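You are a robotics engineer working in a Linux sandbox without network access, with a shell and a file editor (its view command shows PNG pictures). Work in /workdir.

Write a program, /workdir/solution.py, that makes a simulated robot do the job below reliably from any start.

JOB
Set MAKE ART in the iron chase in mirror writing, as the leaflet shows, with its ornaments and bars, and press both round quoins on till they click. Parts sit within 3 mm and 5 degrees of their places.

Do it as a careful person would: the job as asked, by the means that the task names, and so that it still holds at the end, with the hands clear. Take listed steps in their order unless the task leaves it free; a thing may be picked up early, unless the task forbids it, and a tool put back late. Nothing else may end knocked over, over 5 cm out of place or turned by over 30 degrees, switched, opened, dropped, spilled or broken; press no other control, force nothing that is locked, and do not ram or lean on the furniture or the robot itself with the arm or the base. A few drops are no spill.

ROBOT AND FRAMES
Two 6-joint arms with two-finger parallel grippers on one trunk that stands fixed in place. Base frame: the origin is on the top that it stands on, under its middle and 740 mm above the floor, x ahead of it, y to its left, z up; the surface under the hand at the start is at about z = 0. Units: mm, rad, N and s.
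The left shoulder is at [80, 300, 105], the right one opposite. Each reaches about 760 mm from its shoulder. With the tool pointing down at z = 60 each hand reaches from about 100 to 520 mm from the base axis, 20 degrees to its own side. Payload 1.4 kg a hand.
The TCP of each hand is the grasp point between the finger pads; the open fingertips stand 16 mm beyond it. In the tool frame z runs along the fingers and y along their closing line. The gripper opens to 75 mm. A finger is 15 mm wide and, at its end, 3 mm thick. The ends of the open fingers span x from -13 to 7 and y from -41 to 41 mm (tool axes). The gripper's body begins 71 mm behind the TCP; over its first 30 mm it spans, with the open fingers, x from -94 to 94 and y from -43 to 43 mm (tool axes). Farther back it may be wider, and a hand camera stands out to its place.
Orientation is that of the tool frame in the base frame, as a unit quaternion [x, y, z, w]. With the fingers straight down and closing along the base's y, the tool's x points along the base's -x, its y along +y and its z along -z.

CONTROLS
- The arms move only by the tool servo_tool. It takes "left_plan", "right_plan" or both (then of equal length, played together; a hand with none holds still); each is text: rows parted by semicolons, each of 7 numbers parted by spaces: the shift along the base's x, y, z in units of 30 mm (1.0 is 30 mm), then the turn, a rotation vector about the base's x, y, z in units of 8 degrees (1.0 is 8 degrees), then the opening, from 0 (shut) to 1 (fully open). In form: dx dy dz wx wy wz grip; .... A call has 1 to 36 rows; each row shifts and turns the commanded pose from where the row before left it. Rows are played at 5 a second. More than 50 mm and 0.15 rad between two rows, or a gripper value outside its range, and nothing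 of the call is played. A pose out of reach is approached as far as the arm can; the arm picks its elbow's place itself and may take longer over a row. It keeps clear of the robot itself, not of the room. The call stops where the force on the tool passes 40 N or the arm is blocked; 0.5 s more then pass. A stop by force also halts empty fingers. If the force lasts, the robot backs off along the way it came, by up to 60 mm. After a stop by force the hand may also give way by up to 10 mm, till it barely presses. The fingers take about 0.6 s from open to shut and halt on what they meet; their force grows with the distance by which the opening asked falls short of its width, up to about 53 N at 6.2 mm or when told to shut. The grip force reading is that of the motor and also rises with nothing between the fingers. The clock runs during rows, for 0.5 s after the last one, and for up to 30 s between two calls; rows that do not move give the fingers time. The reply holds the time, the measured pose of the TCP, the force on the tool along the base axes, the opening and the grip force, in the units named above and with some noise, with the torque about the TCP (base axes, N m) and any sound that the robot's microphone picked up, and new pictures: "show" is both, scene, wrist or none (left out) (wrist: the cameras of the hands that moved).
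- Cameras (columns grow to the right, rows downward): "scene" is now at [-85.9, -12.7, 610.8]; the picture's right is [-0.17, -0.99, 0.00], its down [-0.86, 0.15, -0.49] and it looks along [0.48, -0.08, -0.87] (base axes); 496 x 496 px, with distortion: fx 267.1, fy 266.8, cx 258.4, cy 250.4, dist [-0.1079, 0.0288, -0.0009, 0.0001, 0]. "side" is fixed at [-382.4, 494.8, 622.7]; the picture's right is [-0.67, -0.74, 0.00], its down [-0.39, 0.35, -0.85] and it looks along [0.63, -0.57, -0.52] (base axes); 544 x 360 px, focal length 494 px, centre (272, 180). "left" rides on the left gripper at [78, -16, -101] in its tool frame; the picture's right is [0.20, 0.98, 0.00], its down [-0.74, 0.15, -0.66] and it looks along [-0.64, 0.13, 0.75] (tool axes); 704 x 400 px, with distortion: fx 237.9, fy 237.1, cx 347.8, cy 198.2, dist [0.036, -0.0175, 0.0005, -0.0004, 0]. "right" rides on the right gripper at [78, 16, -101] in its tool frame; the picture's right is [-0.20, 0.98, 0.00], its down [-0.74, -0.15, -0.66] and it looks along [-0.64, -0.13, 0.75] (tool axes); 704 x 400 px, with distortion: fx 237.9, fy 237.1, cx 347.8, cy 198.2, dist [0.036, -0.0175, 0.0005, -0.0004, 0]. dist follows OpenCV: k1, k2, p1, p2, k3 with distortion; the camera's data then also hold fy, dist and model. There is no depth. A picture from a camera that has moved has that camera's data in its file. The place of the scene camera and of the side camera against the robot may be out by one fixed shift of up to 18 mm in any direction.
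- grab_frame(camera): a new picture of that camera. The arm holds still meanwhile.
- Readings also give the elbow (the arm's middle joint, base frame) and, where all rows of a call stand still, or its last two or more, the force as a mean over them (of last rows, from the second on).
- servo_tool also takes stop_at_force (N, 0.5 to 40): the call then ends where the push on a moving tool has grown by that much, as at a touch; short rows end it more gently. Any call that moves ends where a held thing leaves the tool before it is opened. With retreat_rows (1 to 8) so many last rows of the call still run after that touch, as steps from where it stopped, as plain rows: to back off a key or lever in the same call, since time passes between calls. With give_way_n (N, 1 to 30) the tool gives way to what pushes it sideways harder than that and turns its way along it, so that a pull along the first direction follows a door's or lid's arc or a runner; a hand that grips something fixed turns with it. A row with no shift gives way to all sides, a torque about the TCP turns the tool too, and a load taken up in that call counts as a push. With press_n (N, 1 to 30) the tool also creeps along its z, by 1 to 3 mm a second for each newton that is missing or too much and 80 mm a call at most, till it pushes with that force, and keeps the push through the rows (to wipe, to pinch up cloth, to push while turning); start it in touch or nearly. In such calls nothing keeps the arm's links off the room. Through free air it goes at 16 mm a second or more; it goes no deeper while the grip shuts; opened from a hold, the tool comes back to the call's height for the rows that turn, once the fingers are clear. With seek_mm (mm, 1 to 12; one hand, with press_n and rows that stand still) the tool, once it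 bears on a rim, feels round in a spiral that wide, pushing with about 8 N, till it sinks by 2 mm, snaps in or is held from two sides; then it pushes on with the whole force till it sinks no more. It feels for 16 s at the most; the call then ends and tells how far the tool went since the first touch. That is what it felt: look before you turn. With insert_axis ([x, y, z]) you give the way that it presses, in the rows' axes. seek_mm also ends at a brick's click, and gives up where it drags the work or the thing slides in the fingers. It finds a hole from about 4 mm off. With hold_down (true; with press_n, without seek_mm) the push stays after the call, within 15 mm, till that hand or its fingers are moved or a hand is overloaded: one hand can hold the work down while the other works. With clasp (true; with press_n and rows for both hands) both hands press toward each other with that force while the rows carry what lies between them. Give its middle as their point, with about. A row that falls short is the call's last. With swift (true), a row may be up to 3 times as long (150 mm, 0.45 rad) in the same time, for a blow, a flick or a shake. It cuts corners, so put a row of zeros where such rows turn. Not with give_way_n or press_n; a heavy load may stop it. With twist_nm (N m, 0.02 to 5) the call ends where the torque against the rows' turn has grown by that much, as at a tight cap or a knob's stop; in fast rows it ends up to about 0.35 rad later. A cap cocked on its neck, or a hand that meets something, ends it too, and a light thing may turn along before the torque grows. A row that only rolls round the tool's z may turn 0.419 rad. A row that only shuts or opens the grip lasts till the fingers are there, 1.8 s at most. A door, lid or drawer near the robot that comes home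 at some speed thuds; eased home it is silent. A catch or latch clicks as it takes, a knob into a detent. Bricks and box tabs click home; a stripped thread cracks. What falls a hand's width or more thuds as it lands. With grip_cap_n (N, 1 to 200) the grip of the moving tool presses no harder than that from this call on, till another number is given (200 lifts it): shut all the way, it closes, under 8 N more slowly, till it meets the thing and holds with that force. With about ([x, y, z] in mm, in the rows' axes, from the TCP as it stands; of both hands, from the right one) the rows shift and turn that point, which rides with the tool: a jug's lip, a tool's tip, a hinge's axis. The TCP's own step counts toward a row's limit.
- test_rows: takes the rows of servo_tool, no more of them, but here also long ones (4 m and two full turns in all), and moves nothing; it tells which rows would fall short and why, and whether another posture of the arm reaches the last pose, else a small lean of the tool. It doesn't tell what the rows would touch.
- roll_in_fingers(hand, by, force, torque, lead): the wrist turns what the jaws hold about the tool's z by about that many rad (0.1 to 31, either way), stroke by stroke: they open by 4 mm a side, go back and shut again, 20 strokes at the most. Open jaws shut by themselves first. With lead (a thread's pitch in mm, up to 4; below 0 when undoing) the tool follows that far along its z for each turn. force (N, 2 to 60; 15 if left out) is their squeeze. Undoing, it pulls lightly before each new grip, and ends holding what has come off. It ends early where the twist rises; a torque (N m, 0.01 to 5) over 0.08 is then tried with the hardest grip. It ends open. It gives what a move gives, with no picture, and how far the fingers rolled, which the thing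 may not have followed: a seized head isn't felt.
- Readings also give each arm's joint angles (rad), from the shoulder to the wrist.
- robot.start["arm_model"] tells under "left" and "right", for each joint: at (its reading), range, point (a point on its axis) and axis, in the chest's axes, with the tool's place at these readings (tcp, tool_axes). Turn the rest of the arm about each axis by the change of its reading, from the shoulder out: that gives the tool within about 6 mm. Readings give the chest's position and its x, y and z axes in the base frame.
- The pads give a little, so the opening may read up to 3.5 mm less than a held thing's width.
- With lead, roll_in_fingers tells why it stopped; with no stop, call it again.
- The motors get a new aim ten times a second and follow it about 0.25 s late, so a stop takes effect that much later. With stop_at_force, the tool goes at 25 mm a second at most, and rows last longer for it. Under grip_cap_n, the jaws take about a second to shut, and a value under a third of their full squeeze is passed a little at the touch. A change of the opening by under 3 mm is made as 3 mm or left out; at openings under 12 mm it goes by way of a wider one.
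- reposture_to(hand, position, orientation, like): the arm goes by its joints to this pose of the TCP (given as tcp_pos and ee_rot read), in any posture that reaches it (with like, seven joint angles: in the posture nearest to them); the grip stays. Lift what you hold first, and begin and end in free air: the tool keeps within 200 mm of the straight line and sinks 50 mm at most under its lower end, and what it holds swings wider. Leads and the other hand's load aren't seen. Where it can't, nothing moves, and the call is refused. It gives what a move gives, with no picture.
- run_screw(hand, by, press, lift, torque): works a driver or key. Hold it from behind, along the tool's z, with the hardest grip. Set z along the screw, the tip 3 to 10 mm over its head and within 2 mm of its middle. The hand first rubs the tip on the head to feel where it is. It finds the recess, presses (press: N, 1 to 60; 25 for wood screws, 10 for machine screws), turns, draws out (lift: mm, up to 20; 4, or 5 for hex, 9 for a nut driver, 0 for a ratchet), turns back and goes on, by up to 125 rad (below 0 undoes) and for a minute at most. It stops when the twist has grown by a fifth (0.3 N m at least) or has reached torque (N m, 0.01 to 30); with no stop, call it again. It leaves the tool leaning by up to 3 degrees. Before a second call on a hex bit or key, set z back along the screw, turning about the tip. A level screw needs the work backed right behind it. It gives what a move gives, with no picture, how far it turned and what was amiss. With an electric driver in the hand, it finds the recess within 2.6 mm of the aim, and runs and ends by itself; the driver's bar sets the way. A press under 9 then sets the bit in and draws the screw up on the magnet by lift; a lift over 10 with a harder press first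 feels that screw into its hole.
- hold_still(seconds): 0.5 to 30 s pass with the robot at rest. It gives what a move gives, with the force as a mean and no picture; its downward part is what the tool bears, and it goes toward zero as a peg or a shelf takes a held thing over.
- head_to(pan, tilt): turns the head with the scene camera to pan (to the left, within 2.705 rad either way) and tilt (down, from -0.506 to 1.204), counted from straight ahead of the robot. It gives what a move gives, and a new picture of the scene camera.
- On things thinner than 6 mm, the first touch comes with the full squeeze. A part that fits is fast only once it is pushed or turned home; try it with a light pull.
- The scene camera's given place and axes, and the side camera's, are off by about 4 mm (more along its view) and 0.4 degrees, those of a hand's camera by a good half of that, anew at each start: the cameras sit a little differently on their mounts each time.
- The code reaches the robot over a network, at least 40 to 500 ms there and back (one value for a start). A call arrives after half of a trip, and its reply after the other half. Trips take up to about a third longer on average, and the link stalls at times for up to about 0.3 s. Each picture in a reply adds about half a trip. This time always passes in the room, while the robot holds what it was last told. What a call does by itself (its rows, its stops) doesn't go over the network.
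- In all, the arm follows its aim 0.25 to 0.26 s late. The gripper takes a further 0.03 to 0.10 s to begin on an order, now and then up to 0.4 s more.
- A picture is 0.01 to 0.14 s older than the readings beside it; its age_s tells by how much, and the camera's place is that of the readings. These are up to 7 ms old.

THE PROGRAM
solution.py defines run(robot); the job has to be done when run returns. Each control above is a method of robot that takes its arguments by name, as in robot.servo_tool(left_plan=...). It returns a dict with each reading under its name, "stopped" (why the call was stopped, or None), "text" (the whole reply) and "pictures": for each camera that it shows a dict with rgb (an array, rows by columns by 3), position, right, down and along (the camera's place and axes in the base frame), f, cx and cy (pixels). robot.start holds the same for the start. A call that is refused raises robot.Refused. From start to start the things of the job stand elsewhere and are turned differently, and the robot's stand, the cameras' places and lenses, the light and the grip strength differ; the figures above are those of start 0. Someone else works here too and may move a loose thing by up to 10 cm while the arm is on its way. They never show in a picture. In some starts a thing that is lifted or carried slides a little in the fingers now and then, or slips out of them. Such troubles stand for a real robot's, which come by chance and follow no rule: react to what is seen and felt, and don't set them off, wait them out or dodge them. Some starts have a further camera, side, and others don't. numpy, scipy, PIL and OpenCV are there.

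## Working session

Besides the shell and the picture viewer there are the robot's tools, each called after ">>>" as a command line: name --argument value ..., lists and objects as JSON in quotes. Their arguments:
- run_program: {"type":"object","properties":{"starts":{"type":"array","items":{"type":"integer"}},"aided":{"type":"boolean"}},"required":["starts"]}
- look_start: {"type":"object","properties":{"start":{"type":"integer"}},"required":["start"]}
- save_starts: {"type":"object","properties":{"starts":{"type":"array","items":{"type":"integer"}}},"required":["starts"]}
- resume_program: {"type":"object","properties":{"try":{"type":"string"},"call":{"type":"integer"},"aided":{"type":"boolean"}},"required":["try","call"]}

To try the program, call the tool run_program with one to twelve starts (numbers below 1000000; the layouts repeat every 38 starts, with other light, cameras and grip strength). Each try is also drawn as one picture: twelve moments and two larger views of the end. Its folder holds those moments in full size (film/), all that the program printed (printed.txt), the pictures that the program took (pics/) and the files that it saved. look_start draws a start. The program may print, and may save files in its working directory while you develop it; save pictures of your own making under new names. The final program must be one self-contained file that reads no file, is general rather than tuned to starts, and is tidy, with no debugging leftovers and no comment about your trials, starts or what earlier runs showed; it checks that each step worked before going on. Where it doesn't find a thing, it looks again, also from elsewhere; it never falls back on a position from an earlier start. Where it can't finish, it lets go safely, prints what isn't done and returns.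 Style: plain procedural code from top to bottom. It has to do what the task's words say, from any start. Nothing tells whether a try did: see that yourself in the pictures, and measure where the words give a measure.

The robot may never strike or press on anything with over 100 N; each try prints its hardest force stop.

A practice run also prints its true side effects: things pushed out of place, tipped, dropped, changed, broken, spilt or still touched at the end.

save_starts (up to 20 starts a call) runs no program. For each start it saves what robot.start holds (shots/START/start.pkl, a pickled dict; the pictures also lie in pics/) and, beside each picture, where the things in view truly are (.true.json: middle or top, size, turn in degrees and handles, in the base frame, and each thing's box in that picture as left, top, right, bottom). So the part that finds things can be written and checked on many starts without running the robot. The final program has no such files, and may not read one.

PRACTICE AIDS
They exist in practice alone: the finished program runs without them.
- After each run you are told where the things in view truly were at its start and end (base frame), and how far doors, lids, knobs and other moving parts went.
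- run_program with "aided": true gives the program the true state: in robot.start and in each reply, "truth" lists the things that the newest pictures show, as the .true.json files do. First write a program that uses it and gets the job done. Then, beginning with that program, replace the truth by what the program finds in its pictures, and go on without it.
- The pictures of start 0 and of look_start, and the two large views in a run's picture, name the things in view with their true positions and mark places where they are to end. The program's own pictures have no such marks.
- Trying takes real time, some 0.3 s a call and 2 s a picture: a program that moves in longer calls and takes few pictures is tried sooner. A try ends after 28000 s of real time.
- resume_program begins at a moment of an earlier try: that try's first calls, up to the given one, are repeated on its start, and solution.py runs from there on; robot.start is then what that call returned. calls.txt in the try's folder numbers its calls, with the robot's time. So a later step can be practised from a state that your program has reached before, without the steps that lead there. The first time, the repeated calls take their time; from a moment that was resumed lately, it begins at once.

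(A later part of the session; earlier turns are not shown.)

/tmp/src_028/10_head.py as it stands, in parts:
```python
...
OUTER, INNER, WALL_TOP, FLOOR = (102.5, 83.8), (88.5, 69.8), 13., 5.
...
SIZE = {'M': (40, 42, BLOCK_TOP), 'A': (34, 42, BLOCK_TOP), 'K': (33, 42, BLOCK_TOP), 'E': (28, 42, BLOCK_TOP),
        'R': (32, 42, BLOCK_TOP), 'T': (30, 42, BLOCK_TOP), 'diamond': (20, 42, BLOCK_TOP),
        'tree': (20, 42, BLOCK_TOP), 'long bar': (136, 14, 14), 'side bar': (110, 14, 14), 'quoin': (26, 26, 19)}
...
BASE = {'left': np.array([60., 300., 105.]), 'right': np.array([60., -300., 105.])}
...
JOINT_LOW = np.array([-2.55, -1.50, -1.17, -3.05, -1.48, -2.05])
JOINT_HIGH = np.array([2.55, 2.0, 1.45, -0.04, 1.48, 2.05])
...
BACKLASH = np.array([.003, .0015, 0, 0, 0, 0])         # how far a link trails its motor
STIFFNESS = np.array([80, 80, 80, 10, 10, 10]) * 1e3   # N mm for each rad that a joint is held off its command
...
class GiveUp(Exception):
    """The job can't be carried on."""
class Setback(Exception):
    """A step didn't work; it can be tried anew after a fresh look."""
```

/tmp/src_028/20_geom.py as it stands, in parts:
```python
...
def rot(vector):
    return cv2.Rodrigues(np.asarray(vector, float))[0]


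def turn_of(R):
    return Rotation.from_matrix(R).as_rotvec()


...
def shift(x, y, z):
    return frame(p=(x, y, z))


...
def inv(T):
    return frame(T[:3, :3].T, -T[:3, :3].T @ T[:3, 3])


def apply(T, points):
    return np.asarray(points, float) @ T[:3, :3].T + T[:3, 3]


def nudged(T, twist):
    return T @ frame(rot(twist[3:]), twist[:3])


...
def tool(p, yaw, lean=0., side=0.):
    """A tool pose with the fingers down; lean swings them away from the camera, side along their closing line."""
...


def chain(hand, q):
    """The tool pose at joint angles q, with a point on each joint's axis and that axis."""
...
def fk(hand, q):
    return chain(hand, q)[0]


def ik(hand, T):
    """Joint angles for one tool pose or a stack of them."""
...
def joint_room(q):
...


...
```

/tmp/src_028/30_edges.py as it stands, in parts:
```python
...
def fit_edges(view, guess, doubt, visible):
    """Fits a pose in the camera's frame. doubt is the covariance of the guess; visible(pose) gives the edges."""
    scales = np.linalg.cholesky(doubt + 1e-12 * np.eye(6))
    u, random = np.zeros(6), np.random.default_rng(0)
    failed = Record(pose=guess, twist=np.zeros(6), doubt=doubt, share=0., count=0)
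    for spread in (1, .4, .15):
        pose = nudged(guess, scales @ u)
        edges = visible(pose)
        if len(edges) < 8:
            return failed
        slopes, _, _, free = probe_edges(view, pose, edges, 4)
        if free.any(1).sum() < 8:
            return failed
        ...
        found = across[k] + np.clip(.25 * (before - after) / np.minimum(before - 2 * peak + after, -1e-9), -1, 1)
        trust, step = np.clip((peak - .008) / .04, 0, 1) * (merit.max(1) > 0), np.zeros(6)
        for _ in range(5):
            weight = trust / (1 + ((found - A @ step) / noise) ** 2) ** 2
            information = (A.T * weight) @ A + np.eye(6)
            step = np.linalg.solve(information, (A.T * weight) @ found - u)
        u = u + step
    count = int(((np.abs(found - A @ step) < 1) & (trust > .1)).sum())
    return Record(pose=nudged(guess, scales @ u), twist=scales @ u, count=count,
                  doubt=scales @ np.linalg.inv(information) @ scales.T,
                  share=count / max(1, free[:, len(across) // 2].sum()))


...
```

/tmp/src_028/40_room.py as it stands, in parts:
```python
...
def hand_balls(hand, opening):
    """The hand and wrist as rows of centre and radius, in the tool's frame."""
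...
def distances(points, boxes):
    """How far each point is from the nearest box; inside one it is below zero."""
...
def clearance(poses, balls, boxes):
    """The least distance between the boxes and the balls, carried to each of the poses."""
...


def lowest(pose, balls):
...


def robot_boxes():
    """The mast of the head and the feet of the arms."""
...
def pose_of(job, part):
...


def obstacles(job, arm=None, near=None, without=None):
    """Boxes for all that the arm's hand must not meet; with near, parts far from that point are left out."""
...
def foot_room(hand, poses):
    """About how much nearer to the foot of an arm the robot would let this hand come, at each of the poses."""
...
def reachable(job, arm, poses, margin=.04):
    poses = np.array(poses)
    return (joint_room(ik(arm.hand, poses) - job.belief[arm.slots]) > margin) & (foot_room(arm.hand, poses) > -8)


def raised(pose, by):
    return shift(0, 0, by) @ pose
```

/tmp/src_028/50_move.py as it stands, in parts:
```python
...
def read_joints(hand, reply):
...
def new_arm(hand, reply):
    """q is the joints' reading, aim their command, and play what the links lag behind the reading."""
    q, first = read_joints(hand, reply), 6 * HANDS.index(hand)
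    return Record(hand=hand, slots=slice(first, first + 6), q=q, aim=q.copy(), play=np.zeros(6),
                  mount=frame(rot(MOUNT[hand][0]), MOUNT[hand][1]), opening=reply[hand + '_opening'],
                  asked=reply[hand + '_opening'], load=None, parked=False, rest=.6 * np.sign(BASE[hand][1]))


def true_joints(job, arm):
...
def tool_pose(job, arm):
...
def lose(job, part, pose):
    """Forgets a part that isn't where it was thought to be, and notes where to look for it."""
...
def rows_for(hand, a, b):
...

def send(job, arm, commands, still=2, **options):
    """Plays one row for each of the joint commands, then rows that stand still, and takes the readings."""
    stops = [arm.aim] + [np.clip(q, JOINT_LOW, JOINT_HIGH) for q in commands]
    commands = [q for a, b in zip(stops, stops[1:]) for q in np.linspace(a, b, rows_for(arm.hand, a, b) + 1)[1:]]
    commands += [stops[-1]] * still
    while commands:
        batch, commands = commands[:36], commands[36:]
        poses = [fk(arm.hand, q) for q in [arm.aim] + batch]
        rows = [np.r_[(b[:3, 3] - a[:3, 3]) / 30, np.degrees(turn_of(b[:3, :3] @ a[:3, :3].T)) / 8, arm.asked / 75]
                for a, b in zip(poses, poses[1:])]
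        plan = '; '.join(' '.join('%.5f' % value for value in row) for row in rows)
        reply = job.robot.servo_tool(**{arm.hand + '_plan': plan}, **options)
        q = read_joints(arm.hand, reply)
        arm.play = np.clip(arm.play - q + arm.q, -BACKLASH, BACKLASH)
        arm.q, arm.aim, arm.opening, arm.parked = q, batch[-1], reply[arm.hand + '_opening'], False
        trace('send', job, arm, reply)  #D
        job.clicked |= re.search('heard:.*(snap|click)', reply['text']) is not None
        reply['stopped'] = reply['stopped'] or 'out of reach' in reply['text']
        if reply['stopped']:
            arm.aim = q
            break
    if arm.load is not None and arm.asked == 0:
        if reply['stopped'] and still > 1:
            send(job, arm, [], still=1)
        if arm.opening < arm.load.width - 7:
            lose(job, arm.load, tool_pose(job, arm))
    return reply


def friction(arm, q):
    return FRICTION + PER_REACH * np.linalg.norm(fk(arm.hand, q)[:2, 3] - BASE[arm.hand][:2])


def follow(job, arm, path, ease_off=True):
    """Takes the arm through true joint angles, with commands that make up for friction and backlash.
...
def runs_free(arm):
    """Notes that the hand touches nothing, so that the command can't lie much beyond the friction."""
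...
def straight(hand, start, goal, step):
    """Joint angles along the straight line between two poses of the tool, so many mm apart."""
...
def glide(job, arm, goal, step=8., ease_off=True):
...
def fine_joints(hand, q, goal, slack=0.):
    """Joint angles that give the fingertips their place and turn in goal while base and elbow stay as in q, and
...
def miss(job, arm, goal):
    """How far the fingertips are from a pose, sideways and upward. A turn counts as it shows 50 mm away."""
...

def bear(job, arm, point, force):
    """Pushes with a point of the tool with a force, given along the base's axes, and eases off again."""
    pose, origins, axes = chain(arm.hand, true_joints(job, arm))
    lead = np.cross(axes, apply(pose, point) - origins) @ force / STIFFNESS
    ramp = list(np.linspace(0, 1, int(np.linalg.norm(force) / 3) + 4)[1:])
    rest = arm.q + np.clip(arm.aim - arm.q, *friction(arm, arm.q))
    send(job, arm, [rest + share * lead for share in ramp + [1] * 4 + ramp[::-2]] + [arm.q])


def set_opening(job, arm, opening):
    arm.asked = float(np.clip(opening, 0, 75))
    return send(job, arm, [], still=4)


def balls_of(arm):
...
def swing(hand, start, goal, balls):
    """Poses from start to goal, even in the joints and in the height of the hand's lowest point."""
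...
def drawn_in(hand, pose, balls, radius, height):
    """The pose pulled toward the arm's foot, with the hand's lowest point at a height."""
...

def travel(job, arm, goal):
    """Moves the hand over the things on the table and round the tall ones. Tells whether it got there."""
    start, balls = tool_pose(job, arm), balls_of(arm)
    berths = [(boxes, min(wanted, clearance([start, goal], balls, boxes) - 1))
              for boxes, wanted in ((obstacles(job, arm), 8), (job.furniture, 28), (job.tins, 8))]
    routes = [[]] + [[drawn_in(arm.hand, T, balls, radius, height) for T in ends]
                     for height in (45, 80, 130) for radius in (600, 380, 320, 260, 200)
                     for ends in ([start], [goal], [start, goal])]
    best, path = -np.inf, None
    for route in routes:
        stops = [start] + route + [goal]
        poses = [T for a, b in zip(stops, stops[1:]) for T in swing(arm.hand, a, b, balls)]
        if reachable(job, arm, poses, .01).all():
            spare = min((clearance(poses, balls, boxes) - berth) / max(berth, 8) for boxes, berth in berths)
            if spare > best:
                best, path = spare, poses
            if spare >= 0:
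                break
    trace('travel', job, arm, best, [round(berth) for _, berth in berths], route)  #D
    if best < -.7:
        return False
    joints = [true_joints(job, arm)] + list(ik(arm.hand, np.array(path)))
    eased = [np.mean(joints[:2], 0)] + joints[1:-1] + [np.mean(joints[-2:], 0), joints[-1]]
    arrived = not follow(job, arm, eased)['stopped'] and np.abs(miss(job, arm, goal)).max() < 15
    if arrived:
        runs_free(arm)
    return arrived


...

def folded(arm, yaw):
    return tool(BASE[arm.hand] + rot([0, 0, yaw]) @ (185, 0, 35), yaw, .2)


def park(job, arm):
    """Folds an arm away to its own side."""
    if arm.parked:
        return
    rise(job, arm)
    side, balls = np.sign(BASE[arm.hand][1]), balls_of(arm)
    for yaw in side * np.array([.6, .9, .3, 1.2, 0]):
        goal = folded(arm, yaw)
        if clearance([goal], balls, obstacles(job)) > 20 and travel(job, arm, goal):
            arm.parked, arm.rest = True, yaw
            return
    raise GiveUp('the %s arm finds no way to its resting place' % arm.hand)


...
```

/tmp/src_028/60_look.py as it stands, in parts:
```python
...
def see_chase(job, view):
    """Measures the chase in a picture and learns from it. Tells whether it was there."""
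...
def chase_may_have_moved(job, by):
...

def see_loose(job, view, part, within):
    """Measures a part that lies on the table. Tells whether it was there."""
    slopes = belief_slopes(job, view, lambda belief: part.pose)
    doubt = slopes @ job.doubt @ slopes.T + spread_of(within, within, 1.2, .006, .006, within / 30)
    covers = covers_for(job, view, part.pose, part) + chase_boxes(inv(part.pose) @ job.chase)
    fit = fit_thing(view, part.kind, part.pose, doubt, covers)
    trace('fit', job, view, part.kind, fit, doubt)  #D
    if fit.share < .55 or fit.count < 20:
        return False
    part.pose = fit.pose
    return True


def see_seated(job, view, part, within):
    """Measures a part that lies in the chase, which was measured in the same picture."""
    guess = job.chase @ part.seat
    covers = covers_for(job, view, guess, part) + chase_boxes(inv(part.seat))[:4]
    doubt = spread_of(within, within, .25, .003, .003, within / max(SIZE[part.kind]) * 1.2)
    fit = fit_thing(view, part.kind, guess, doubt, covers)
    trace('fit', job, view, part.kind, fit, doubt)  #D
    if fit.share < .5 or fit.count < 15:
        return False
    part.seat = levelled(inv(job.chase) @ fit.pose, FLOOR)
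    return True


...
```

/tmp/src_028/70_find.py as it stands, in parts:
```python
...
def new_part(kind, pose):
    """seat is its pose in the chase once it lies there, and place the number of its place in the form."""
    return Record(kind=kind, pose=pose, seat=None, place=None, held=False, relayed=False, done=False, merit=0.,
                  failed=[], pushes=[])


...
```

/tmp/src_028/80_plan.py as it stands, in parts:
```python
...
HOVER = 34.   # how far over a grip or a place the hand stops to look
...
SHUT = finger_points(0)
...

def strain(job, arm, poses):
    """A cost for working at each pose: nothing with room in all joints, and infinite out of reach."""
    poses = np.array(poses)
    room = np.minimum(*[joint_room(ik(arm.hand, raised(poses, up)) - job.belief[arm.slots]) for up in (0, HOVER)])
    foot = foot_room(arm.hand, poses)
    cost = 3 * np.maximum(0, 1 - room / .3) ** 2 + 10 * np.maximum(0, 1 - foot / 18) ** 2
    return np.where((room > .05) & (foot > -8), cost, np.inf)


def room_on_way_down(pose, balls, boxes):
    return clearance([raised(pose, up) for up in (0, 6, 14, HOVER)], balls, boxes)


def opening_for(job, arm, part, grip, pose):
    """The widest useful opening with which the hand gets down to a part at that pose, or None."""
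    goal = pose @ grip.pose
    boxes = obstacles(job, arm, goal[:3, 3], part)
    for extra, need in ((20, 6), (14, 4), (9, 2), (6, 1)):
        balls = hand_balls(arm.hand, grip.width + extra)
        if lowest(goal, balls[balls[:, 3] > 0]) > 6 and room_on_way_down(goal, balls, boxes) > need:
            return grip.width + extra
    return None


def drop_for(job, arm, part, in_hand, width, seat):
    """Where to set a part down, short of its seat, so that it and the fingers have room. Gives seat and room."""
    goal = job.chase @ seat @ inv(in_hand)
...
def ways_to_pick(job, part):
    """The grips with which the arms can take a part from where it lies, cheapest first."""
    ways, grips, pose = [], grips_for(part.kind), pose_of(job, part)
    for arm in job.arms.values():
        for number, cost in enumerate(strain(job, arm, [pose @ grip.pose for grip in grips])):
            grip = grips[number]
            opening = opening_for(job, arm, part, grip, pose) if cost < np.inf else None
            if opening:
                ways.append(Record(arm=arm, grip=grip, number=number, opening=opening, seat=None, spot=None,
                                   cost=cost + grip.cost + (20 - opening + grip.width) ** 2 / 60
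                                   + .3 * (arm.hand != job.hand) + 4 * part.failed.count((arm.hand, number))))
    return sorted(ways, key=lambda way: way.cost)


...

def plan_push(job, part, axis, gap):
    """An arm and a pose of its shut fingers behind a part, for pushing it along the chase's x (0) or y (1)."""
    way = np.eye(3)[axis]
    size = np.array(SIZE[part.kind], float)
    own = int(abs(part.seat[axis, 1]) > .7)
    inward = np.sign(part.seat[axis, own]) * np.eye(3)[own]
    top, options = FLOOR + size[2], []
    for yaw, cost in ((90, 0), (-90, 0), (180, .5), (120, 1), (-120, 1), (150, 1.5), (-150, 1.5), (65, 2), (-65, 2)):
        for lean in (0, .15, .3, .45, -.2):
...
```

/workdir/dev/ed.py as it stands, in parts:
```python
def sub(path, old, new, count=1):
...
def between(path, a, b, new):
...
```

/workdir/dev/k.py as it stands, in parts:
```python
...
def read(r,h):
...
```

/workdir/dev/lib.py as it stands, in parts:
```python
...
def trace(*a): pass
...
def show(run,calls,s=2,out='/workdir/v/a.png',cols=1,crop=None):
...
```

```bash
cd /workdir; n=$(grep -n " quoin (" runs/028_start25/trace.txt | head -1 | cut -d: -f1); sed -n "$((n-32)),$((n+62))p" runs/028_start25/trace.txt | cut -c1-175
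```

```text
[531 1080s]  settle 4 0.8 1.26 True
[532 1082s]   send right [ 410.58 -188.43   25.74] lag [-3. -9. -1.  6.  2.  6.] F [0.15, 0.43, -0.23] open 24.4 51.0
[533 1084s]   send right [ 408.91 -188.92   62.18] lag [ -2.   9. -21.  12.   1.   4.] F [-3.38, -0.49, -1.67] open 24.4 50.7
[534 1085s]   send right [ 408.91 -188.92   62.18] lag [ -2.   9. -21.  12.   1.   4.] F [-3.32, -0.45, -1.98] open 24.4 51.4
[534 1085s]  look #123 right
[534 1085s]  fit quoin share 0.69 31 d [  0.    -0.11  -1.1  -19.94  -0.81   0.  ] sd [ 0.28  1.14  0.84 16.93  9.38 10.  ] at [ 408.14 -185.73   34.68] 14.58
[535 1087s]   send right [ 409.03 -189.01   67.1 ] lag [ -2. -19. -11.   4.   1.   6.] F [1.93, 1.01, -1.85] open 24.4 50.2
[535 1087s]  travel right 0.44 [8, 28, 8] 0
[536 1091s]   send right [310.74  90.45  64.48] lag [  3.   5.  -7. -12.  -6.  -5.] F [-4.07, -6.67, -2.43] open 24.4 51.2
[537 1092s]   send right [310.63  90.44  64.35] lag [  3.   6.  -8. -11.  -6.  -5.] F [-3.21, -4.57, -1.86] open 24.4 51.1
[537 1092s]  look #124 right
[537 1092s]  fit chase share 0.99 162 d [ 0.13  0.14  0.61  0.69  1.87 -0.71] sd [0.23 0.21 0.21 2.83 3.11 2.42] at [300.04  18.5    0.61] -88.07
[537 1092s]  fit quoin share 0.86 38 d [-0.11 -0.07 -0.23  6.64 -0.55 -0.  ] sd [ 0.28  1.05  0.77 14.14  9.04 10.  ] at [310.24  94.03  36.63] 1.94
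[537 1092s]  settle 0 1.75 11.91 False
[538 1093s]   send right [309.21  88.64  47.82] lag [  3. -21.   2.  -8. -10.  -0.] F [3.97, 4.57, 0.17] open 24.4 50.9
[538 1093s]  settle 1 3.92 -4.56 True
[539 1095s]   send right [311.02  89.18  49.98] lag [  3. -20.  -5.  -9.  -5.   7.] F [3.6, 4.15, -0.52] open 24.4 51.3
[539 1095s]  settle 2 2.26 -2.37 True
[540 1096s]   send right [310.98  89.24  50.02] lag [  3. -20.  -5.  -9.  -5.   7.] F [2.75, 2.97, -0.42] open 24.4 50.7
[540 1096s]  look #125 right
[540 1096s]  fit chase share 0.99 165 d [ 0.27  0.4  -0.21  0.91  1.38  0.3 ] sd [0.23 0.18 0.16 2.57 2.64 2.11] at [300.36  18.32  -0.21] -88.04
[540 1096s]  fit quoin share 0.82 36 d [-0.06  0.11 -0.08 -0.    0.73  0.  ] sd [ 0.25  1.1   0.79 13.67  8.85 10.  ] at [310.9   93.24  22.3 ] 1.85
[541 1097s]   send right [312.44  91.99  51.02] lag [  2. -20.  -2. -12.  -3.   6.] F [2.85, 2.81, -0.73] open 24.4 51.1
[542 1098s]   send right [312.44  91.99  51.02] lag [  2. -20.  -2. -12.  -3.   6.] F [2.16, 2.04, -0.81] open 24.4 51.0
[542 1098s]  look #126 right
[542 1098s]  fit chase share 0.98 160 d [0.16 0.3  0.16 0.58 1.26 0.15] sd [0.22 0.19 0.17 2.58 2.68 2.09] at [300.32  18.3    0.16] -88.05
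[542 1098s]  fit quoin share 0.84 38 d [-0.05  0.03 -0.05 -1.98  0.92  0.  ] sd [ 0.26  1.09  0.77 13.74  8.82 10.  ] at [312.58  96.3   23.28] 1.93
[543 1101s]   send right [312.65  92.7   43.38] lag [ 0. 41. -2. -5. -1.  6.] F [-2.94, -4.02, 4.59] open 24.4 51.0
[544 1101s]   send right [312.65  92.7   43.38] lag [ 0. 41. -2. -5. -1.  6.] F [-2.47, -3.99, 3.76] open 24.4 50.8
[544 1101s]  look #127 right
[544 1101s]  fit chase share 0.98 158 d [ 0.    0.   -0.15  0.62  1.41 -1.51] sd [0.23 0.18 0.15 2.48 2.52 1.98] at [300.06  18.39  -0.15] -88.14
[544 1101s]  fit quoin share 0.84 38 d [-0.05  0.36 -0.23 -0.88  1.11 -0.  ] sd [ 0.24  0.98  0.7  13.11  8.85 10.  ] at [312.62  97.09  15.39] 1.97
[544 1101s] quoin (-0.7, 0) [ 0.94  2.79 10.42]
[545 1103s]   send right [312.59  93.27  47.96] lag [  2. -31.   2.  -9.  -4.   3.] F [-0.71, -0.94, -2.66] open 24.4 50.9
[546 1104s]   send right [312.59  93.27  48.16] lag [  2. -31.   3. -10.  -4.   3.] F [1.23, 1.52, -2.02] open 24.4 51.3
[546 1104s]  look #128 right
[546 1104s]  fit chase share 0.99 162 d [-0.22 -0.53 -0.06 -0.89  1.27 -0.03] sd [0.22 0.18 0.16 2.45 2.61 1.99] at [299.48  18.58  -0.06] -88.09
[546 1104s]  fit quoin share 0.8 36 d [ 0.    0.25 -0.19 -0.26  1.28 -0.  ] sd [ 0.26  1.06  0.75 13.3   9.07 10.  ] at [312.66  98.16  20.02] 2.2
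[546 1104s]  settle 0 2.39 -3.99 True
[547 1106s]   send right [310.65  90.22  50.99] lag [  2. -25.   1.   1.  -2.  -7.] F [2.08, 2.58, -1.54] open 24.4 51.0
[547 1106s]  settle 1 1.39 -1.21 True
[548 1106s]   send right [310.7   90.3   51.24] lag [  2. -25.   2.   1.  -2.  -6.] F [1.76, 1.96, -1.72] open 24.4 51.0
[548 1106s]  look #129 right
[548 1106s]  fit chase share 0.99 163 d [-0.31 -0.04  0.04  0.15  1.37  0.53] sd [0.22 0.18 0.16 2.49 2.61 1.96] at [299.9   18.73   0.04] -88.06
[548 1106s]  fit quoin share 0.8 36 d [-0.01  0.16 -0.11  2.47  1.27  0.01] sd [ 0.26  1.07  0.75 13.24  9.03 10.  ] at [310.63  95.14  22.94] 1.91
[549 1108s]   send right [311.61  92.35  52.74] lag [  2. -19.  -4.  -5.  -3.  -0.] F [2.16, 2.81, -0.79] open 24.4 50.8
[550 1109s]   send right [311.95  92.13  52.76] lag [  1. -17.  -7.  -2.  -0.   2.] F [2.31, 3.05, -0.37] open 24.4 51.1
[550 1109s]  look #130 right
[550 1109s]  fit chase share 0.98 160 d [ 0.26  0.08 -0.2   0.59  1.48 -1.19] sd [0.22 0.19 0.18 2.56 2.8  2.07] at [300.03  18.22  -0.2 ] -88.15
[550 1109s]  fit quoin share 0.87 39 d [-0.03  0.2  -0.14  2.36  1.19  0.01] sd [ 0.26  0.98  0.71 13.04  9.06 10.  ] at [312.09  97.52  24.4 ] 1.43
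[551 1111s]   send right [311.74  92.06  43.43] lag [-1. 37. -1. -4.  1.  1.] F [-2.49, -3.94, 3.72] open 24.4 51.0
[552 1112s]   send right [311.74  92.06  43.43] lag [-1. 37. -1. -4.  1.  1.] F [-2.32, -3.74, 3.9] open 24.4 51.0
[552 1112s]  look #131 right
[552 1112s]  fit chase share 0.96 157 d [0.21 0.08 0.06 1.26 0.39 0.11] sd [0.24 0.18 0.15 2.5  2.54 2.  ] at [300.    18.22   0.06] -88.09
[552 1112s]  fit quoin share 0.93 42 d [-0.01  0.2  -0.14 -2.57  0.88 -0.01] sd [ 0.24  0.86  0.63 12.89  8.86 10.  ] at [311.6   97.16  14.85] 1.5
[552 1112s] quoin (-1.5, 0) [0.05 3.02 9.74]
[553 1114s]   send right [311.6   92.83  49.28] lag [  0. -24.  -4.  -1.  -1.   2.] F [1.7, 1.15, -1.54] open 24.4 50.6
[554 1115s]   send right [311.71  93.03  50.54] lag [  0. -27.   1.  -6.  -2.   0.] F [1.6, 1.78, -1.5] open 24.4 51.0
[554 1115s]  look #132 right
[554 1115s]  fit chase share 0.97 159 d [-0.46 -0.08  0.99  1.03  3.55  0.92] sd [0.22 0.18 0.16 2.46 2.57 1.94] at [299.82  18.84   0.99] -88.05
[554 1115s]  fit quoin share 0.93 42 d [ 0.04  0.15 -0.1   0.73  1.24  0.  ] sd [ 0.26  1.01  0.71 13.66  8.8  10.  ] at [311.78  98.71  21.89] 1.58
[554 1115s]  settle 0 3.62 -3.33 True
[555 1116s]   send right [312.7   89.55  55.22] lag [  1. -16.  -6.   8.  -7.   7.] F [3.12, 4.05, -0.57] open 24.4 51.5
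[555 1116s]  settle 1 0.7 1.36 True
[556 1117s]   send right [312.7   89.55  55.22] lag [  1. -16.  -6.   8.  -7.   7.] F [2.71, 3.72, -0.15] open 24.4 50.7
[556 1117s]  look #133 right
[556 1117s]  fit chase share 0.98 160 d [ 0.09  0.05 -0.22  1.26  0.69  1.39] sd [0.23 0.18 0.18 2.61 2.85 2.06] at [299.97  18.37  -0.22] -88.02
[556 1117s]  fit quoin share 0.98 44 d [-0.02  0.25 -0.17  2.11  1.14  0.01] sd [ 0.26  0.98  0.7  13.99  9.01 10.  ] at [313.13  95.26  26.42] 1.97
[557 1119s]   send right [314.65  91.39  56.73] lag [  1. -19.  -1. -12.  -6.   4.] F [2.11, 1.96, -0.9] open 24.4 50.9
[558 1119s]   send right [314.65  91.39  56.73] lag [  1. -19.  -1. -12.  -6.   4.] F [1.56, 1.92, -0.76] open 24.4 51.5
[558 1119s]  look #134 right
[558 1119s]  fit chase share 0.99 163 d [-0.46  0.15  0.71  1.44  2.98  0.74] sd [0.22 0.18 0.18 2.54 2.81 2.  ] at [300.05  18.9    0.71] -88.04
[558 1119s]  fit quoin share 0.93 42 d [-0.01 -0.04  0.01 -0.91  1.16 -0.01] sd [ 0.25  0.88  0.64 13.53  8.95 10.  ] at [315.33  97.27  27.95] 2.05
[559 1122s]   send right [315.65  91.55  43.46] lag [-0. 36. -0. -3. -2.  3.] F [-3.67, -5.02, 3.16] open 24.4 50.7
[560 1123s]   send right [315.65  91.55  43.46] lag [-0. 36. -0. -3. -2.  3.] F [-2.91, -4.09, 3.07] open 24.4 51.0
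[560 1123s]  look #135 right
[560 1123s]  fit chase share 0.97 157 d [ 0.08  0.11  0.14  0.39  0.96 -0.15] sd [0.23 0.18 0.15 2.54 2.5  1.92] at [300.04  18.41   0.14] -88.09
[560 1123s]  fit quoin share 0.95 42 d [ 0.03  0.2   0.02 -3.76  1.03 -0.03] sd [ 0.26  0.87  0.64 12.53  8.94 10.  ] at [316.12  97.04  14.61] 2.05
[560 1123s] quoin (-0.5, 2) [4.51 2.57 9.39]
[561 1125s]   send right [315.73  91.95  51.42] lag [  2. -25.  -1.  -6.  -3.   3.] F [1.94, 2.55, -1.82] open 24.4 51.2
[562 1126s]   send right [316.06  91.73  51.45] lag [  1. -23.  -4.  -3.  -0.   4.] F [0.63, 1.29, -1.6] open 24.4 51.2
[562 1126s]  look #136 right
[562 1126s]  fit chase share 0.98 160 d [ 0.26  0.17 -0.24  0.8   0.23 -0.66] sd [0.22 0.18 0.17 2.57 2.67 1.94] at [300.11  18.21  -0.24] -88.12
[562 1126s]  fit quoin share 0.96 43 d [-0.02  0.1  -0.1   0.08  1.28  0.  ] sd [ 0.25  0.93  0.67 12.97  8.84 10.  ] at [316.82  97.7   22.59] 1.98
[562 1126s]  settle 0 7.31 -1.21 True
[563 1127s]   send right [310.39  87.87  51.7 ] lag [ -0. -20.  -4.   3.  12.  -3.] F [1.21, 1.38, -2.12] open 24.4 51.0
[563 1127s]  settle 1 1.21 -1.04 True
[564 1128s]   send right [310.39  87.87  51.8 ] lag [ -0. -20.  -4.   3.  12.  -3.] F [1.37, 1.27, -1.56] open 24.4 50.7
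[564 1128s]  look #137 right
[564 1128s]  fit chase share 1.0 167 d [ 0.24 -0.17 -0.06 -0.01  0.74 -0.34] sd [0.23 0.17 0.16 2.49 2.6  1.92] at [299.75  18.19  -0.06] -88.11
[564 1128s]  fit quoin share 0.89 41 d [ 0.01  0.19 -0.06  3.95  1.05  0.04] sd [ 0.26  0.96  0.68 12.99  8.96 10.  ] at [310.43  93.7   22.8 ] 1.6
[565 1130s]   send right [310.31  90.27  52.78] lag [ -0. -18.  -5.  -7.   8.   7.] F [1.1, 1.59, -1.15] open 24.4 51.1
[566 1130s]   send right [310.28  90.22  52.88] lag [ -1. -18.  -5.  -7.   8.   8.] F [1.16, 1.52, -1.3] open 24.4 51.2
[566 1130s]  look #138 right
[566 1130s]  fit chase share 0.98 161 d [-0.05 -0.35 -0.06 -0.85  2.23  0.19] sd [0.22 0.18 0.17 2.53 2.67 1.95] at [299.54  18.46  -0.06] -88.08
```

```bash
cd /workdir; ls -la --time-style=full-iso runs/029_start2 | head -12; ls -la --time-style=full-iso dev/f3.py solution.py; head -5 runs/029_start2/calls.txt | cut -c1-200; tail -2 runs/029_start2/calls.txt | cut -c1-200; cat runs/029_start2/printed.txt | tail -3
```

```text
total 3144
drwxr-xr-x  4 agent agent    4096 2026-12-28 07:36:56.336774127 +0000 .
drwxr-xr-x 53 agent agent    4096 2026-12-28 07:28:52.248756434 +0000 ..
-rw-r--r--  1 agent agent   40225 1970-01-01 00:00:00.000000000 +0000 calls.txt
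drwxr-xr-x  2 agent agent    4096 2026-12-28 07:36:56.156774120 +0000 film
-rw-r--r--  1 agent agent  951095 1970-01-01 00:00:00.000000000 +0000 film.png
drwxr-xr-x  2 agent agent    4096 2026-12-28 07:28:52.558225653 +0000 pics
-rw-r--r--  1 agent agent       0 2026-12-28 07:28:52.472756442 +0000 printed.txt
-rw-r--r--  1 agent agent 2106770 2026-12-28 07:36:42.092773606 +0000 self.pkl
-rw-r--r--  1 agent agent   91131 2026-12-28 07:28:52.109291900 +0000 solution.py
-rw-r--r--  1 agent agent     691 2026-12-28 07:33:07.324765757 +0000 trace.txt
-rw-r--r-- 1 agent agent  2041 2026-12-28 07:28:24.760755429 +0000 dev/f3.py
-rw-r--r-- 1 agent agent 91131 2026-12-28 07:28:24.772755430 +0000 solution.py
1 3.0 s servo_tool
2 6.1 s servo_tool
3 9.8 s servo_tool
4 12.4 s servo_tool
5 12.8 s test_rows
1805 791.9 s test_rows
1806 792.4 s test_rows
```

```bash
cd /workdir; cat > dev/g8.py <<'E'
exec(open('dev/lib.py').read())
D=pickle.load(open('runs/029_start2/self.pkl','rb'))+pickle.load(open('runs/029_start9/self.pkl','rb'))
R=[];OK=[]
for h,k,js,o,t in D:
    m=re.search(r'fall short: row (\d+)',t)
    P=np.array([fk(h,q) for q in js])
    f=foot_room(h,P); mast=np.array([clearance([T],hand_balls(h,0)[-30:],robot_boxes()[:9]) for T in P])
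    if m:
        n=int(m[1])-1; R.append((f[n],mast[n],'other arm' in t,k,js[n][0]*np.sign(BASE[h][1]),*js[n][1:]))
        OK+=list(zip(f[:n],mast[:n]))
    else: OK+=list(zip(f,mast))
R=np.array(R);OK=np.array(OK)
print(len(R));x=np.minimum(R[:,0],R[:,1]);print(np.percentile(x,[50,90,99,100]))
print(R[x>45])
print('ok',np.percentile(OK[:,0],[0,.1,1,5]),np.percentile(OK[:,1],[0,.1,1,5]))
M=R[(R[:,0]>60)&(R[:,2]==0)];print('mast',np.percentile(M[:,1],[0,10,50,75,90,100]))
E
python3 dev/g8.py | head -90
```

```text
1832
[-6.14 26.15 52.53 76.99]
[[ 94.47  47.34   1.     2.    -1.59   0.59  -0.68  -0.06  -0.05  -0.39]
 [128.76  50.63   0.     2.    -1.24   0.38   0.24  -0.57  -0.43   1.66]
 [ 66.67  68.94   1.     2.    -1.5    0.7   -0.84  -0.14  -0.11  -0.04]
 [ 57.26  66.81   1.     1.    -1.62   0.72  -0.89  -0.09  -0.09  -0.46]
 [ 50.16 330.49   0.     0.     2.08  -0.41   1.09  -1.28   0.05   0.13]
 [ 93.68  53.08   1.     1.    -1.56   0.59  -0.67  -0.09  -0.09  -0.26]
 [ 48.57  64.9    1.     2.    -1.57   0.55  -0.54  -0.43   0.28   0.35]
 [ 90.04  52.61   1.     2.    -1.58   0.56  -0.59  -0.18  -0.     0.22]
 [ 50.75 337.45   0.     0.     2.05  -0.37   1.09  -1.25   0.01  -0.25]
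 [ 54.79  61.74   1.     2.    -1.6    0.52  -0.49  -0.46   0.14   0.34]
 [ 87.37  48.64   1.     2.    -1.6    0.59  -0.67  -0.12   0.04   0.33]
 [147.32  50.02   0.     2.    -1.18   0.37   0.27  -0.53   0.46  -1.58]
 [ 64.83  49.71   1.     1.    -1.63   0.63  -0.65  -0.2    0.67   1.24]
 [ 53.99 111.85   0.     1.    -1.41   0.74  -0.33  -0.62  -0.76  -1.32]
 [ 53.49  89.61   1.     2.    -1.52   0.6   -0.65  -0.27   0.18   0.87]
 [ 57.51  49.95   1.     2.    -1.65   0.55  -0.56  -0.33   0.33   0.97]
 [ 52.34  63.3    0.     2.    -1.14  -0.55   1.17  -1.39  -0.01  -0.02]
 [ 65.84  88.28   1.     2.    -1.48   0.67  -0.79  -0.13  -0.25  -0.49]
 [ 57.23 347.3    0.     0.     1.61  -0.38   1.05  -1.29  -0.05  -0.09]
 [ 70.36  59.96   1.     2.    -1.64   0.63  -0.62  -0.09   0.34  -1.1 ]
 [ 48.04 340.19   0.     0.     1.34  -0.6    1.14  -1.32  -0.14  -0.11]
 [ 45.58  68.7    0.     0.    -1.17  -0.4    1.05  -1.07   0.35   0.42]
 [ 45.51  73.99   1.     1.    -1.61   0.69  -0.78  -0.08   0.57   1.37]
 [ 74.24  48.33   1.     2.    -1.51   0.68  -0.84  -0.08   0.09   0.24]
 [ 78.34  62.     1.     2.    -1.53   0.62  -0.69  -0.13  -0.22  -0.36]
 [ 62.84  59.42   1.     1.    -1.5    0.65  -0.74  -0.24  -0.09   0.03]
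 [ 82.71  69.58   1.     1.    -1.57   0.67  -0.77  -0.07   0.09  -0.31]
 [ 52.31  86.85   1.     1.    -1.5    0.7   -0.77  -0.22  -0.59  -0.9 ]
 [ 59.79 111.54   1.     1.    -1.48   0.77  -0.96  -0.12   0.12   0.34]
 [ 71.59  73.45   1.     2.    -1.54   0.68  -0.82  -0.07   0.16   0.52]
 [ 90.65  76.99   1.     1.    -1.53   0.63  -0.71  -0.09  -0.11   0.12]
 [ 52.18  55.03   1.     2.    -1.63   0.51  -0.49  -0.44   0.28   0.75]
 [ 49.49  53.99   0.     2.    -1.09  -0.27   1.03  -1.25   0.27   0.22]
 [ 58.81 347.4    0.     0.     1.62  -0.3    1.01  -1.26   0.02   0.13]
 [ 72.37  57.62   1.     2.    -1.57   0.57  -0.61  -0.24   0.21   0.3 ]
 [ 67.32  46.6    1.     1.    -1.61   0.62  -0.7   -0.13   0.29   0.78]
 [ 48.49  50.87   1.     1.    -1.54   0.76  -0.93  -0.12  -0.17  -0.18]
 [ 45.71  51.29   1.     1.    -1.57   0.52  -0.49  -0.45  -0.4   -0.79]
 [ 61.64  58.91   1.     2.    -1.57   0.67  -0.78  -0.1    0.34   0.67]]
ok [-28.18 -10.41   9.17  36.55] [-33.3  -20.65  -4.63  15.33]
mast [-57.78 -31.09 -10.81  -0.29  10.1   50.63]
```

```bash
cd /workdir; cat > dev/g8.py <<'E'
exec(open('dev/lib.py').read())
D=pickle.load(open('runs/029_start2/self.pkl','rb'))+pickle.load(open('runs/029_start9/self.pkl','rb'))
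R=[]
for h,k,js,o,t in D:
    m=re.search(r'fall short: row (\d+)',t)
    if m:
        n=int(m[1])-1;T=fk(h,js[n]); R.append((clearance([T],hand_balls(h,75),robot_boxes()),distances(T[None,:3,3],robot_boxes())[0]))
R=np.array(R);print(np.percentile(R,[50,90,99,100],axis=0))
E
python3 dev/g8.py; python3 - <<'E'
import re,glob
for f in sorted(glob.glob('/workdir/runs/028_*/trace.txt')):
    t=open(f).read()
    print(f[18:30], len(re.findall('  send',t)), [m for m in re.findall(r'SETBACK (.*)',t)][:3], re.findall(r'travel \w+ (-[\d.]+|-inf)',t)[:12])
E
```

```text
[[ -9.94  52.17]
 [ 14.35  94.82]
 [ 48.59 124.29]
 [ 73.86 151.4 ]]
start15/trac 408 ['no room to push the long bar', 'no room to push the long bar', 'no room to push the long bar'] []
start17/trac 341 ['lost sight of the K', 'no room to push the long bar', 'no room to push the long bar'] []
start19/trac 736 ['the fingers met something beside the A', 'the fingers met something beside the A', 'the fingers met something beside the E'] []
start2/trace 331 ['no room to push the long bar', 'no room to push the long bar', 'no room to push the long bar'] []
start20/trac 5 [] []
start21/trac 348 ['no room to push the long bar', 'no room to push the long bar', 'no room to push the long bar'] []
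start22/trac 296 ['no room to push the long bar', 'no room to push the long bar', 'no room to push the long bar'] []
start25/trac 840 ['lost sight of the M', 'the quoin does not go onto its pin', 'lost sight of the long bar'] []
start28/trac 306 ['lost sight of the K', 'no room to push the long bar', 'no room to push the long bar'] []
start32/trac 662 ['lost sight of the long bar'] []
start36/trac 309 ['lost sight of the A', 'no room to push the long bar', 'no room to push the long bar'] []
start9/trace 729 ['no room to push the long bar', 'no room to push the long bar', 'no room to push the long bar'] []
```

```bash
cd /workdir; cat > /tmp/e1.py <<'E'
exec(open('dev/ed.py').read())
# ---- room
sub('src/40_room.py', "(foot_room(arm.hand, poses) > -8)", "(foot_room(arm.hand, poses) > -20)")
# ---- move
between('src/50_move.py', "def send(job", "def friction(", '''def rows_through(arm, commands):
    """The plan that takes the arm's command through these joint angles, one row for each."""
    poses = [fk(arm.hand, q) for q in [arm.aim, *commands]]
    rows = [np.r_[(b[:3, 3] - a[:3, 3]) / 30, np.degrees(turn_of(b[:3, :3] @ a[:3, :3].T)) / 8, arm.asked / 75]
            for a, b in zip(poses, poses[1:])]
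    return {arm.hand + '_plan': '; '.join(' '.join('%.5f' % value for value in row) for row in rows)}


def playable(job, arm, commands):
    """How many of these joint commands the robot would play before the arm came too near to its own body."""
    places = np.array([fk(arm.hand, q)[:3, 3] for q in commands])
    if np.abs(np.subtract(commands, arm.aim)).max() == 0 or distances(places, robot_boxes()).min() > 170:
        return len(commands)
    short = re.search(r'fall short: row (\\d+)', job.robot.test_rows(**rows_through(arm, commands))['text'])
    return int(short[1]) - 1 if short else len(commands)


def send(job, arm, commands, still=2, **options):
    """Plays one row for each of the joint commands, then rows that stand still, and takes the readings."""
    stops = [arm.aim] + [np.clip(q, JOINT_LOW, JOINT_HIGH) for q in commands]
    commands = [q for a, b in zip(stops, stops[1:]) for q in np.linspace(a, b, rows_for(arm.hand, a, b) + 1)[1:]]
    commands += [stops[-1]] * still
    while commands:
        batch, commands = commands[:36], commands[36:]
        count = playable(job, arm, batch)
        barred, batch = count < len(batch), batch[:count] or [arm.aim]
        reply = job.robot.servo_tool(**rows_through(arm, batch), **options)
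        q = read_joints(arm.hand, reply)
        arm.play = np.clip(arm.play - q + arm.q, -BACKLASH, BACKLASH)
        arm.q, arm.opening, arm.parked = q, reply[arm.hand + '_opening'], False
        arm.aim = q if reply['stopped'] else batch[-1]
        trace('send', job, arm, reply)  #D
        if barred: trace('say', job, 'BARRED', count)  #D
        job.clicked |= re.search('heard:.*(snap|click)', reply['text']) is not None
        reply['stopped'] = reply['stopped'] or barred or 'out of reach' in reply['text']
        if reply['stopped']:
            break
    if arm.load is not None and arm.asked == 0:
        if reply['stopped'] and still > 1:
            send(job, arm, [], still=1)
        if arm.opening < arm.load.width - 7:
            lose(job, arm.load, tool_pose(job, arm))
    return reply


''')
between('src/50_move.py', "def bear(job", "def set_opening(", '''def lead_for(hand, q, point, force):
    """How far the commands must lie beyond the joints for a point of the tool to push with a force."""
    pose, origins, axes = chain(hand, q)
    return np.cross(axes, apply(pose, point) - origins) @ force / STIFFNESS


def bear(job, arm, point, force):
    """Pushes with a point of the tool with a force, given along the base's axes, and eases off again."""
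    lead = lead_for(arm.hand, true_joints(job, arm), point, force)
    ramp = list(np.linspace(0, 1, int(np.linalg.norm(force) / 3) + 4)[1:])
    rest = arm.q + np.clip(arm.aim - arm.q, *friction(arm, arm.q))
    if send(job, arm, [rest + share * lead for share in ramp + [1] * 4 + ramp[::-2]] + [arm.q])['stopped']:
        send(job, arm, np.linspace(arm.aim, arm.q, 5)[1:])


''')
between('src/50_move.py', "def travel(job", "def folded(", '''def folded(arm, yaw, height=35., lean=.2):
    return tool(BASE[arm.hand] + rot([0, 0, yaw]) @ (185, 0, height), yaw, lean)


def find_route(job, arm, goal, beyond=()):
    """Joint angles that take the hand over the things on the table and round the tall ones, or None.
    The robot must allow them, and the joint angles beyond as well."""
    start, balls = tool_pose(job, arm), balls_of(arm)
    berths = [(boxes, min(wanted, clearance([start, goal], balls, boxes) - 1))
              for boxes, wanted in ((obstacles(job, arm), 8), (job.furniture, 28), (job.tins, 8))]
    routes = [[]] + [[drawn_in(arm.hand, T, balls, radius, height) for T in ends]
                     for height in (45, 80, 130) for radius in (600, 380, 320, 260, 200)
                     for ends in ([start], [goal], [start, goal])]
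    routes += [[folded(arm, ik(arm.hand, T)[0], *high) for T in (start, goal)] for high in ((120, .5), (260, 1.1))]
    best, found = -.7, None
    for route in routes:
        stops = [start] + route + [goal]
        poses = [T for a, b in zip(stops, stops[1:]) for T in swing(arm.hand, a, b, balls)]
        if not reachable(job, arm, poses, .01).all():
            continue
        spare = min((clearance(poses, balls, boxes) - berth) / max(berth, 8) for boxes, berth in berths)
        if spare > best:
            joints = list(ik(arm.hand, np.array(poses)))
            some = joints[::-1 - len(joints) // 28][::-1]
            count = playable(job, arm, np.array(some + list(beyond)) - job.belief[arm.slots])
            if count == len(some) + len(beyond):
                best, found = spare, joints
            if best >= 0 or len(some) - 1 <= count < len(some) + len(beyond):
                break
    trace('travel', job, arm, best, [round(berth) for _, berth in berths], route)  #D
    return found


def travel(job, arm, goal):
    """Takes the hand to a pose by a clear route. Tells whether it got there."""
    joints = find_route(job, arm, goal)
    if joints is None:
        return False
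    joints = [true_joints(job, arm)] + joints
    eased = [np.mean(joints[:2], 0)] + joints[1:-1] + [np.mean(joints[-2:], 0), joints[-1]]
    arrived = not follow(job, arm, eased)['stopped'] and np.abs(miss(job, arm, goal)).max() < 15
    if arrived:
        runs_free(arm)
    return arrived


def rise(job, arm, height=40.):
    """Lifts the hand straight up till its lowest point is at that height, at first by a fine move."""
    for short in (2, 6):
        here, pose = true_joints(job, arm), tool_pose(job, arm)
        lift = height - lowest(pose, balls_of(arm))
        if lift > short:
            far = lift > 18 and reachable(job, arm, [raised(pose, lift)], .01)[0]
            first = fine_joints(arm.hand, here, raised(pose, 15 if far else lift))
            rest = straight(arm.hand, fk(arm.hand, first), raised(pose, lift), 10) if far else []
            if follow(job, arm, list(np.linspace(here, first, 4)[1:]) + rest)['stopped']:
                outward = rot([0, 0, here[0]]) @ (4 * short, 0, 0)
                glide(job, arm, shift(*outward) @ raised(pose, lift))


''')
between('src/50_move.py', "def folded(arm, yaw):", "def park(", '')
between('src/50_move.py', "    for yaw in side * np.array([.6", "    raise GiveUp('the %s arm finds", '''    for need in (45, 20):
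        for yaw in side * np.array([.6, .9, .3, 1.2, 1.5, 0]):
            goal = folded(arm, yaw)
            if clearance([goal], balls, obstacles(job)) > need and travel(job, arm, goal):
                arm.parked, arm.rest = True, yaw
                return
''')
# ---- plan
between('src/80_plan.py', "def strain(", "def room_on_way_down(", '''def strain(job, arm, poses):
    """A cost for working at each pose: nothing with room in all joints and far from earlier trouble, and
    infinite out of reach."""
    poses = np.array(poses)
    joints, hovering = ik(arm.hand, poses), ik(arm.hand, raised(poses, HOVER))
    room = np.minimum(joint_room(joints - job.belief[arm.slots]), joint_room(hovering - job.belief[arm.slots]))
    foot = foot_room(arm.hand, poses)
    cost = 3 * np.maximum(0, 1 - room / .3) ** 2 + 10 * np.maximum(0, 1 - foot / 18) ** 2
    for q in arm.troubles:
        cost += 6 * np.exp(-((joints - q) ** 2).sum(1) / .06)
    return np.where((room > .05) & (foot > -20), cost, np.inf)


def can_work_at(job, arm, goal, force=3.):
    """Whether the hand has a route to a pose, and the robot lets it stir there and bear down with a force."""
    q = ik(arm.hand, goal)
    around = [ik(arm.hand, shift(x, y, -5) @ goal) for x, y in ((6, 0), (0, 6), (-6, 0), (0, -6))]
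    pressing = q + lead_for(arm.hand, q, (0, 0, 0), (0, 0, -force))
    if find_route(job, arm, raised(goal, HOVER), [q, *around, pressing]) is None:
        trace('say', job, 'CANNOT work at', arm.hand, goal[:3, 3], q)  #D
        arm.troubles.append(q)
        return False
    return True


''')
sub('src/50_move.py', "load=None, parked=False, rest=", "load=None, troubles=[], parked=False, rest=")
sub('src/80_plan.py', '''
                                   + .3 * (arm.hand != job.hand) + 4 * part.failed.count((arm.hand, number))))''', '''
                                   + .3 * (arm.hand != job.hand)))''')
sub('src/70_find.py', "merit=0.,\n                  failed=[], pushes=[])", "merit=0.,\n                  pushes=[])")
between('src/80_plan.py', "def plan_push(", None, '''def pushing_poses(part, axis):
    """Costs and poses of the shut fingers against a part, for a push along the chase's x (0) or y (1)."""
    way, size = np.eye(3)[axis], np.array(SIZE[part.kind], float)
    own = int(abs(part.seat[axis, 1]) > .7)
    inward = np.sign(part.seat[axis, own]) * np.eye(3)[own]
    top, broad, options = FLOOR + size[2], size[1 - own], []
    for yaw, cost in ((90, 0), (-90, 0), (180, .5), (120, 1), (-120, 1), (150, 1.5), (-150, 1.5), (65, 2), (-65, 2)):
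        for lean in (0, .15, .3, .45, -.2):
            for side in (0, .15, -.15, .3, -.3):
                pose = tool((0, 0, 0), axis * np.pi / 2 + np.radians(yaw), lean, side)
                pose = raised(pose, top - 11 - apply(pose, SHUT)[:, 2].min())
                points = apply(pose, SHUT)
                front = (points @ way)[points[:, 2] < top + .5].max()
                tip = points[points[:, 2] < top - 8]
                if front - (tip @ way).max() > 3.5:
                    continue
                touch = tip.mean(0) * (1 - way) * (1, 1, 0) + front * way
                for along in (0, 17, -17, 27, -27) if broad > 50 else (0, 3, -3, 6, -6):
                    face = apply(part.seat, np.eye(3)[1 - own] * along - inward * size[own] / 2) * (1, 1, 0)
                    options.append((cost + (lean / .25) ** 2 + (side / .15) ** 2 + 5 * abs(along) / broad,
                                    shift(*(face - touch)) @ pose))
    return options


def plan_push(job, part, axis, gap):
    """An arm, a pose of its fingers against a part, and how far behind that they can come down; or None."""
    way, options, ranked = np.eye(3)[axis], pushing_poses(part, axis), []
    for arm in job.arms.values():
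        costs = sum(strain(job, arm, [job.chase @ shift(*(way * by)) @ pose for _, pose in options])
                    for by in (-5, gap + 6))
        around = hand_balls(arm.hand, 0), obstacles(job, arm, pose_of(job, part)[:3, 3], part)
        ranked += [(cost + more / 2 + 1.5 * (arm.hand != job.hand), arm, pose, around)
                   for (cost, pose), more in zip(options, costs) if more < np.inf]
    for back, need in ((5, 2.5), (3.5, 1.2), (2.5, .3)):
        for _, arm, pose, around in sorted(ranked, key=lambda option: option[0]):
            if clearance([job.chase @ shift(*(way * gap)) @ pose], *around) > .4 * need and \\
                    room_on_way_down(job.chase @ shift(*(way * -back)) @ pose, *around) > need:
                return arm, pose, back
    return None


''')
# ---- look
sub('src/60_look.py', '''def see_loose(''', '''def keep_chase(job, view):
    """Measures the chase in a picture that has to show it."""
    if not see_chase(job, view):
        chase_may_have_moved(job, 6.)
        if not see_chase(job, view):
            job.chase_lost = True
            raise Setback('lost sight of the chase')


def see_loose(''')
sub('src/30_edges.py', "share=0., count=0)", "share=0., count=0, expected=0)")
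sub('src/30_edges.py', '''    return Record(pose=nudged(guess, scales @ u), twist=scales @ u, count=count,
                  doubt=scales @ np.linalg.inv(information) @ scales.T,
                  share=count / max(1, free[:, len(across) // 2].sum()))''', '''    expected = free[:, len(across) // 2].sum()
    return Record(pose=nudged(guess, scales @ u), twist=scales @ u, count=count, expected=expected,
                  doubt=scales @ np.linalg.inv(information) @ scales.T, share=count / max(1, expected))''')
sub('src/60_look.py', '''    """Measures a part that lies in the chase, which was measured in the same picture."""''', '''    """Measures a part that lies in the chase, which was measured in the same picture. Tells whether it was there,
    or gives None if too little of it could show."""''')
sub('src/60_look.py', '''    if fit.share < .5 or fit.count < 15:
        return False
    part.seat''', '''    if fit.share < .5 or fit.count < 15:
        return None if fit.expected < 30 else False
    part.seat''')
E
python3 /tmp/e1.py; ./build.sh dev/main.py
```

```text
(no output)
```

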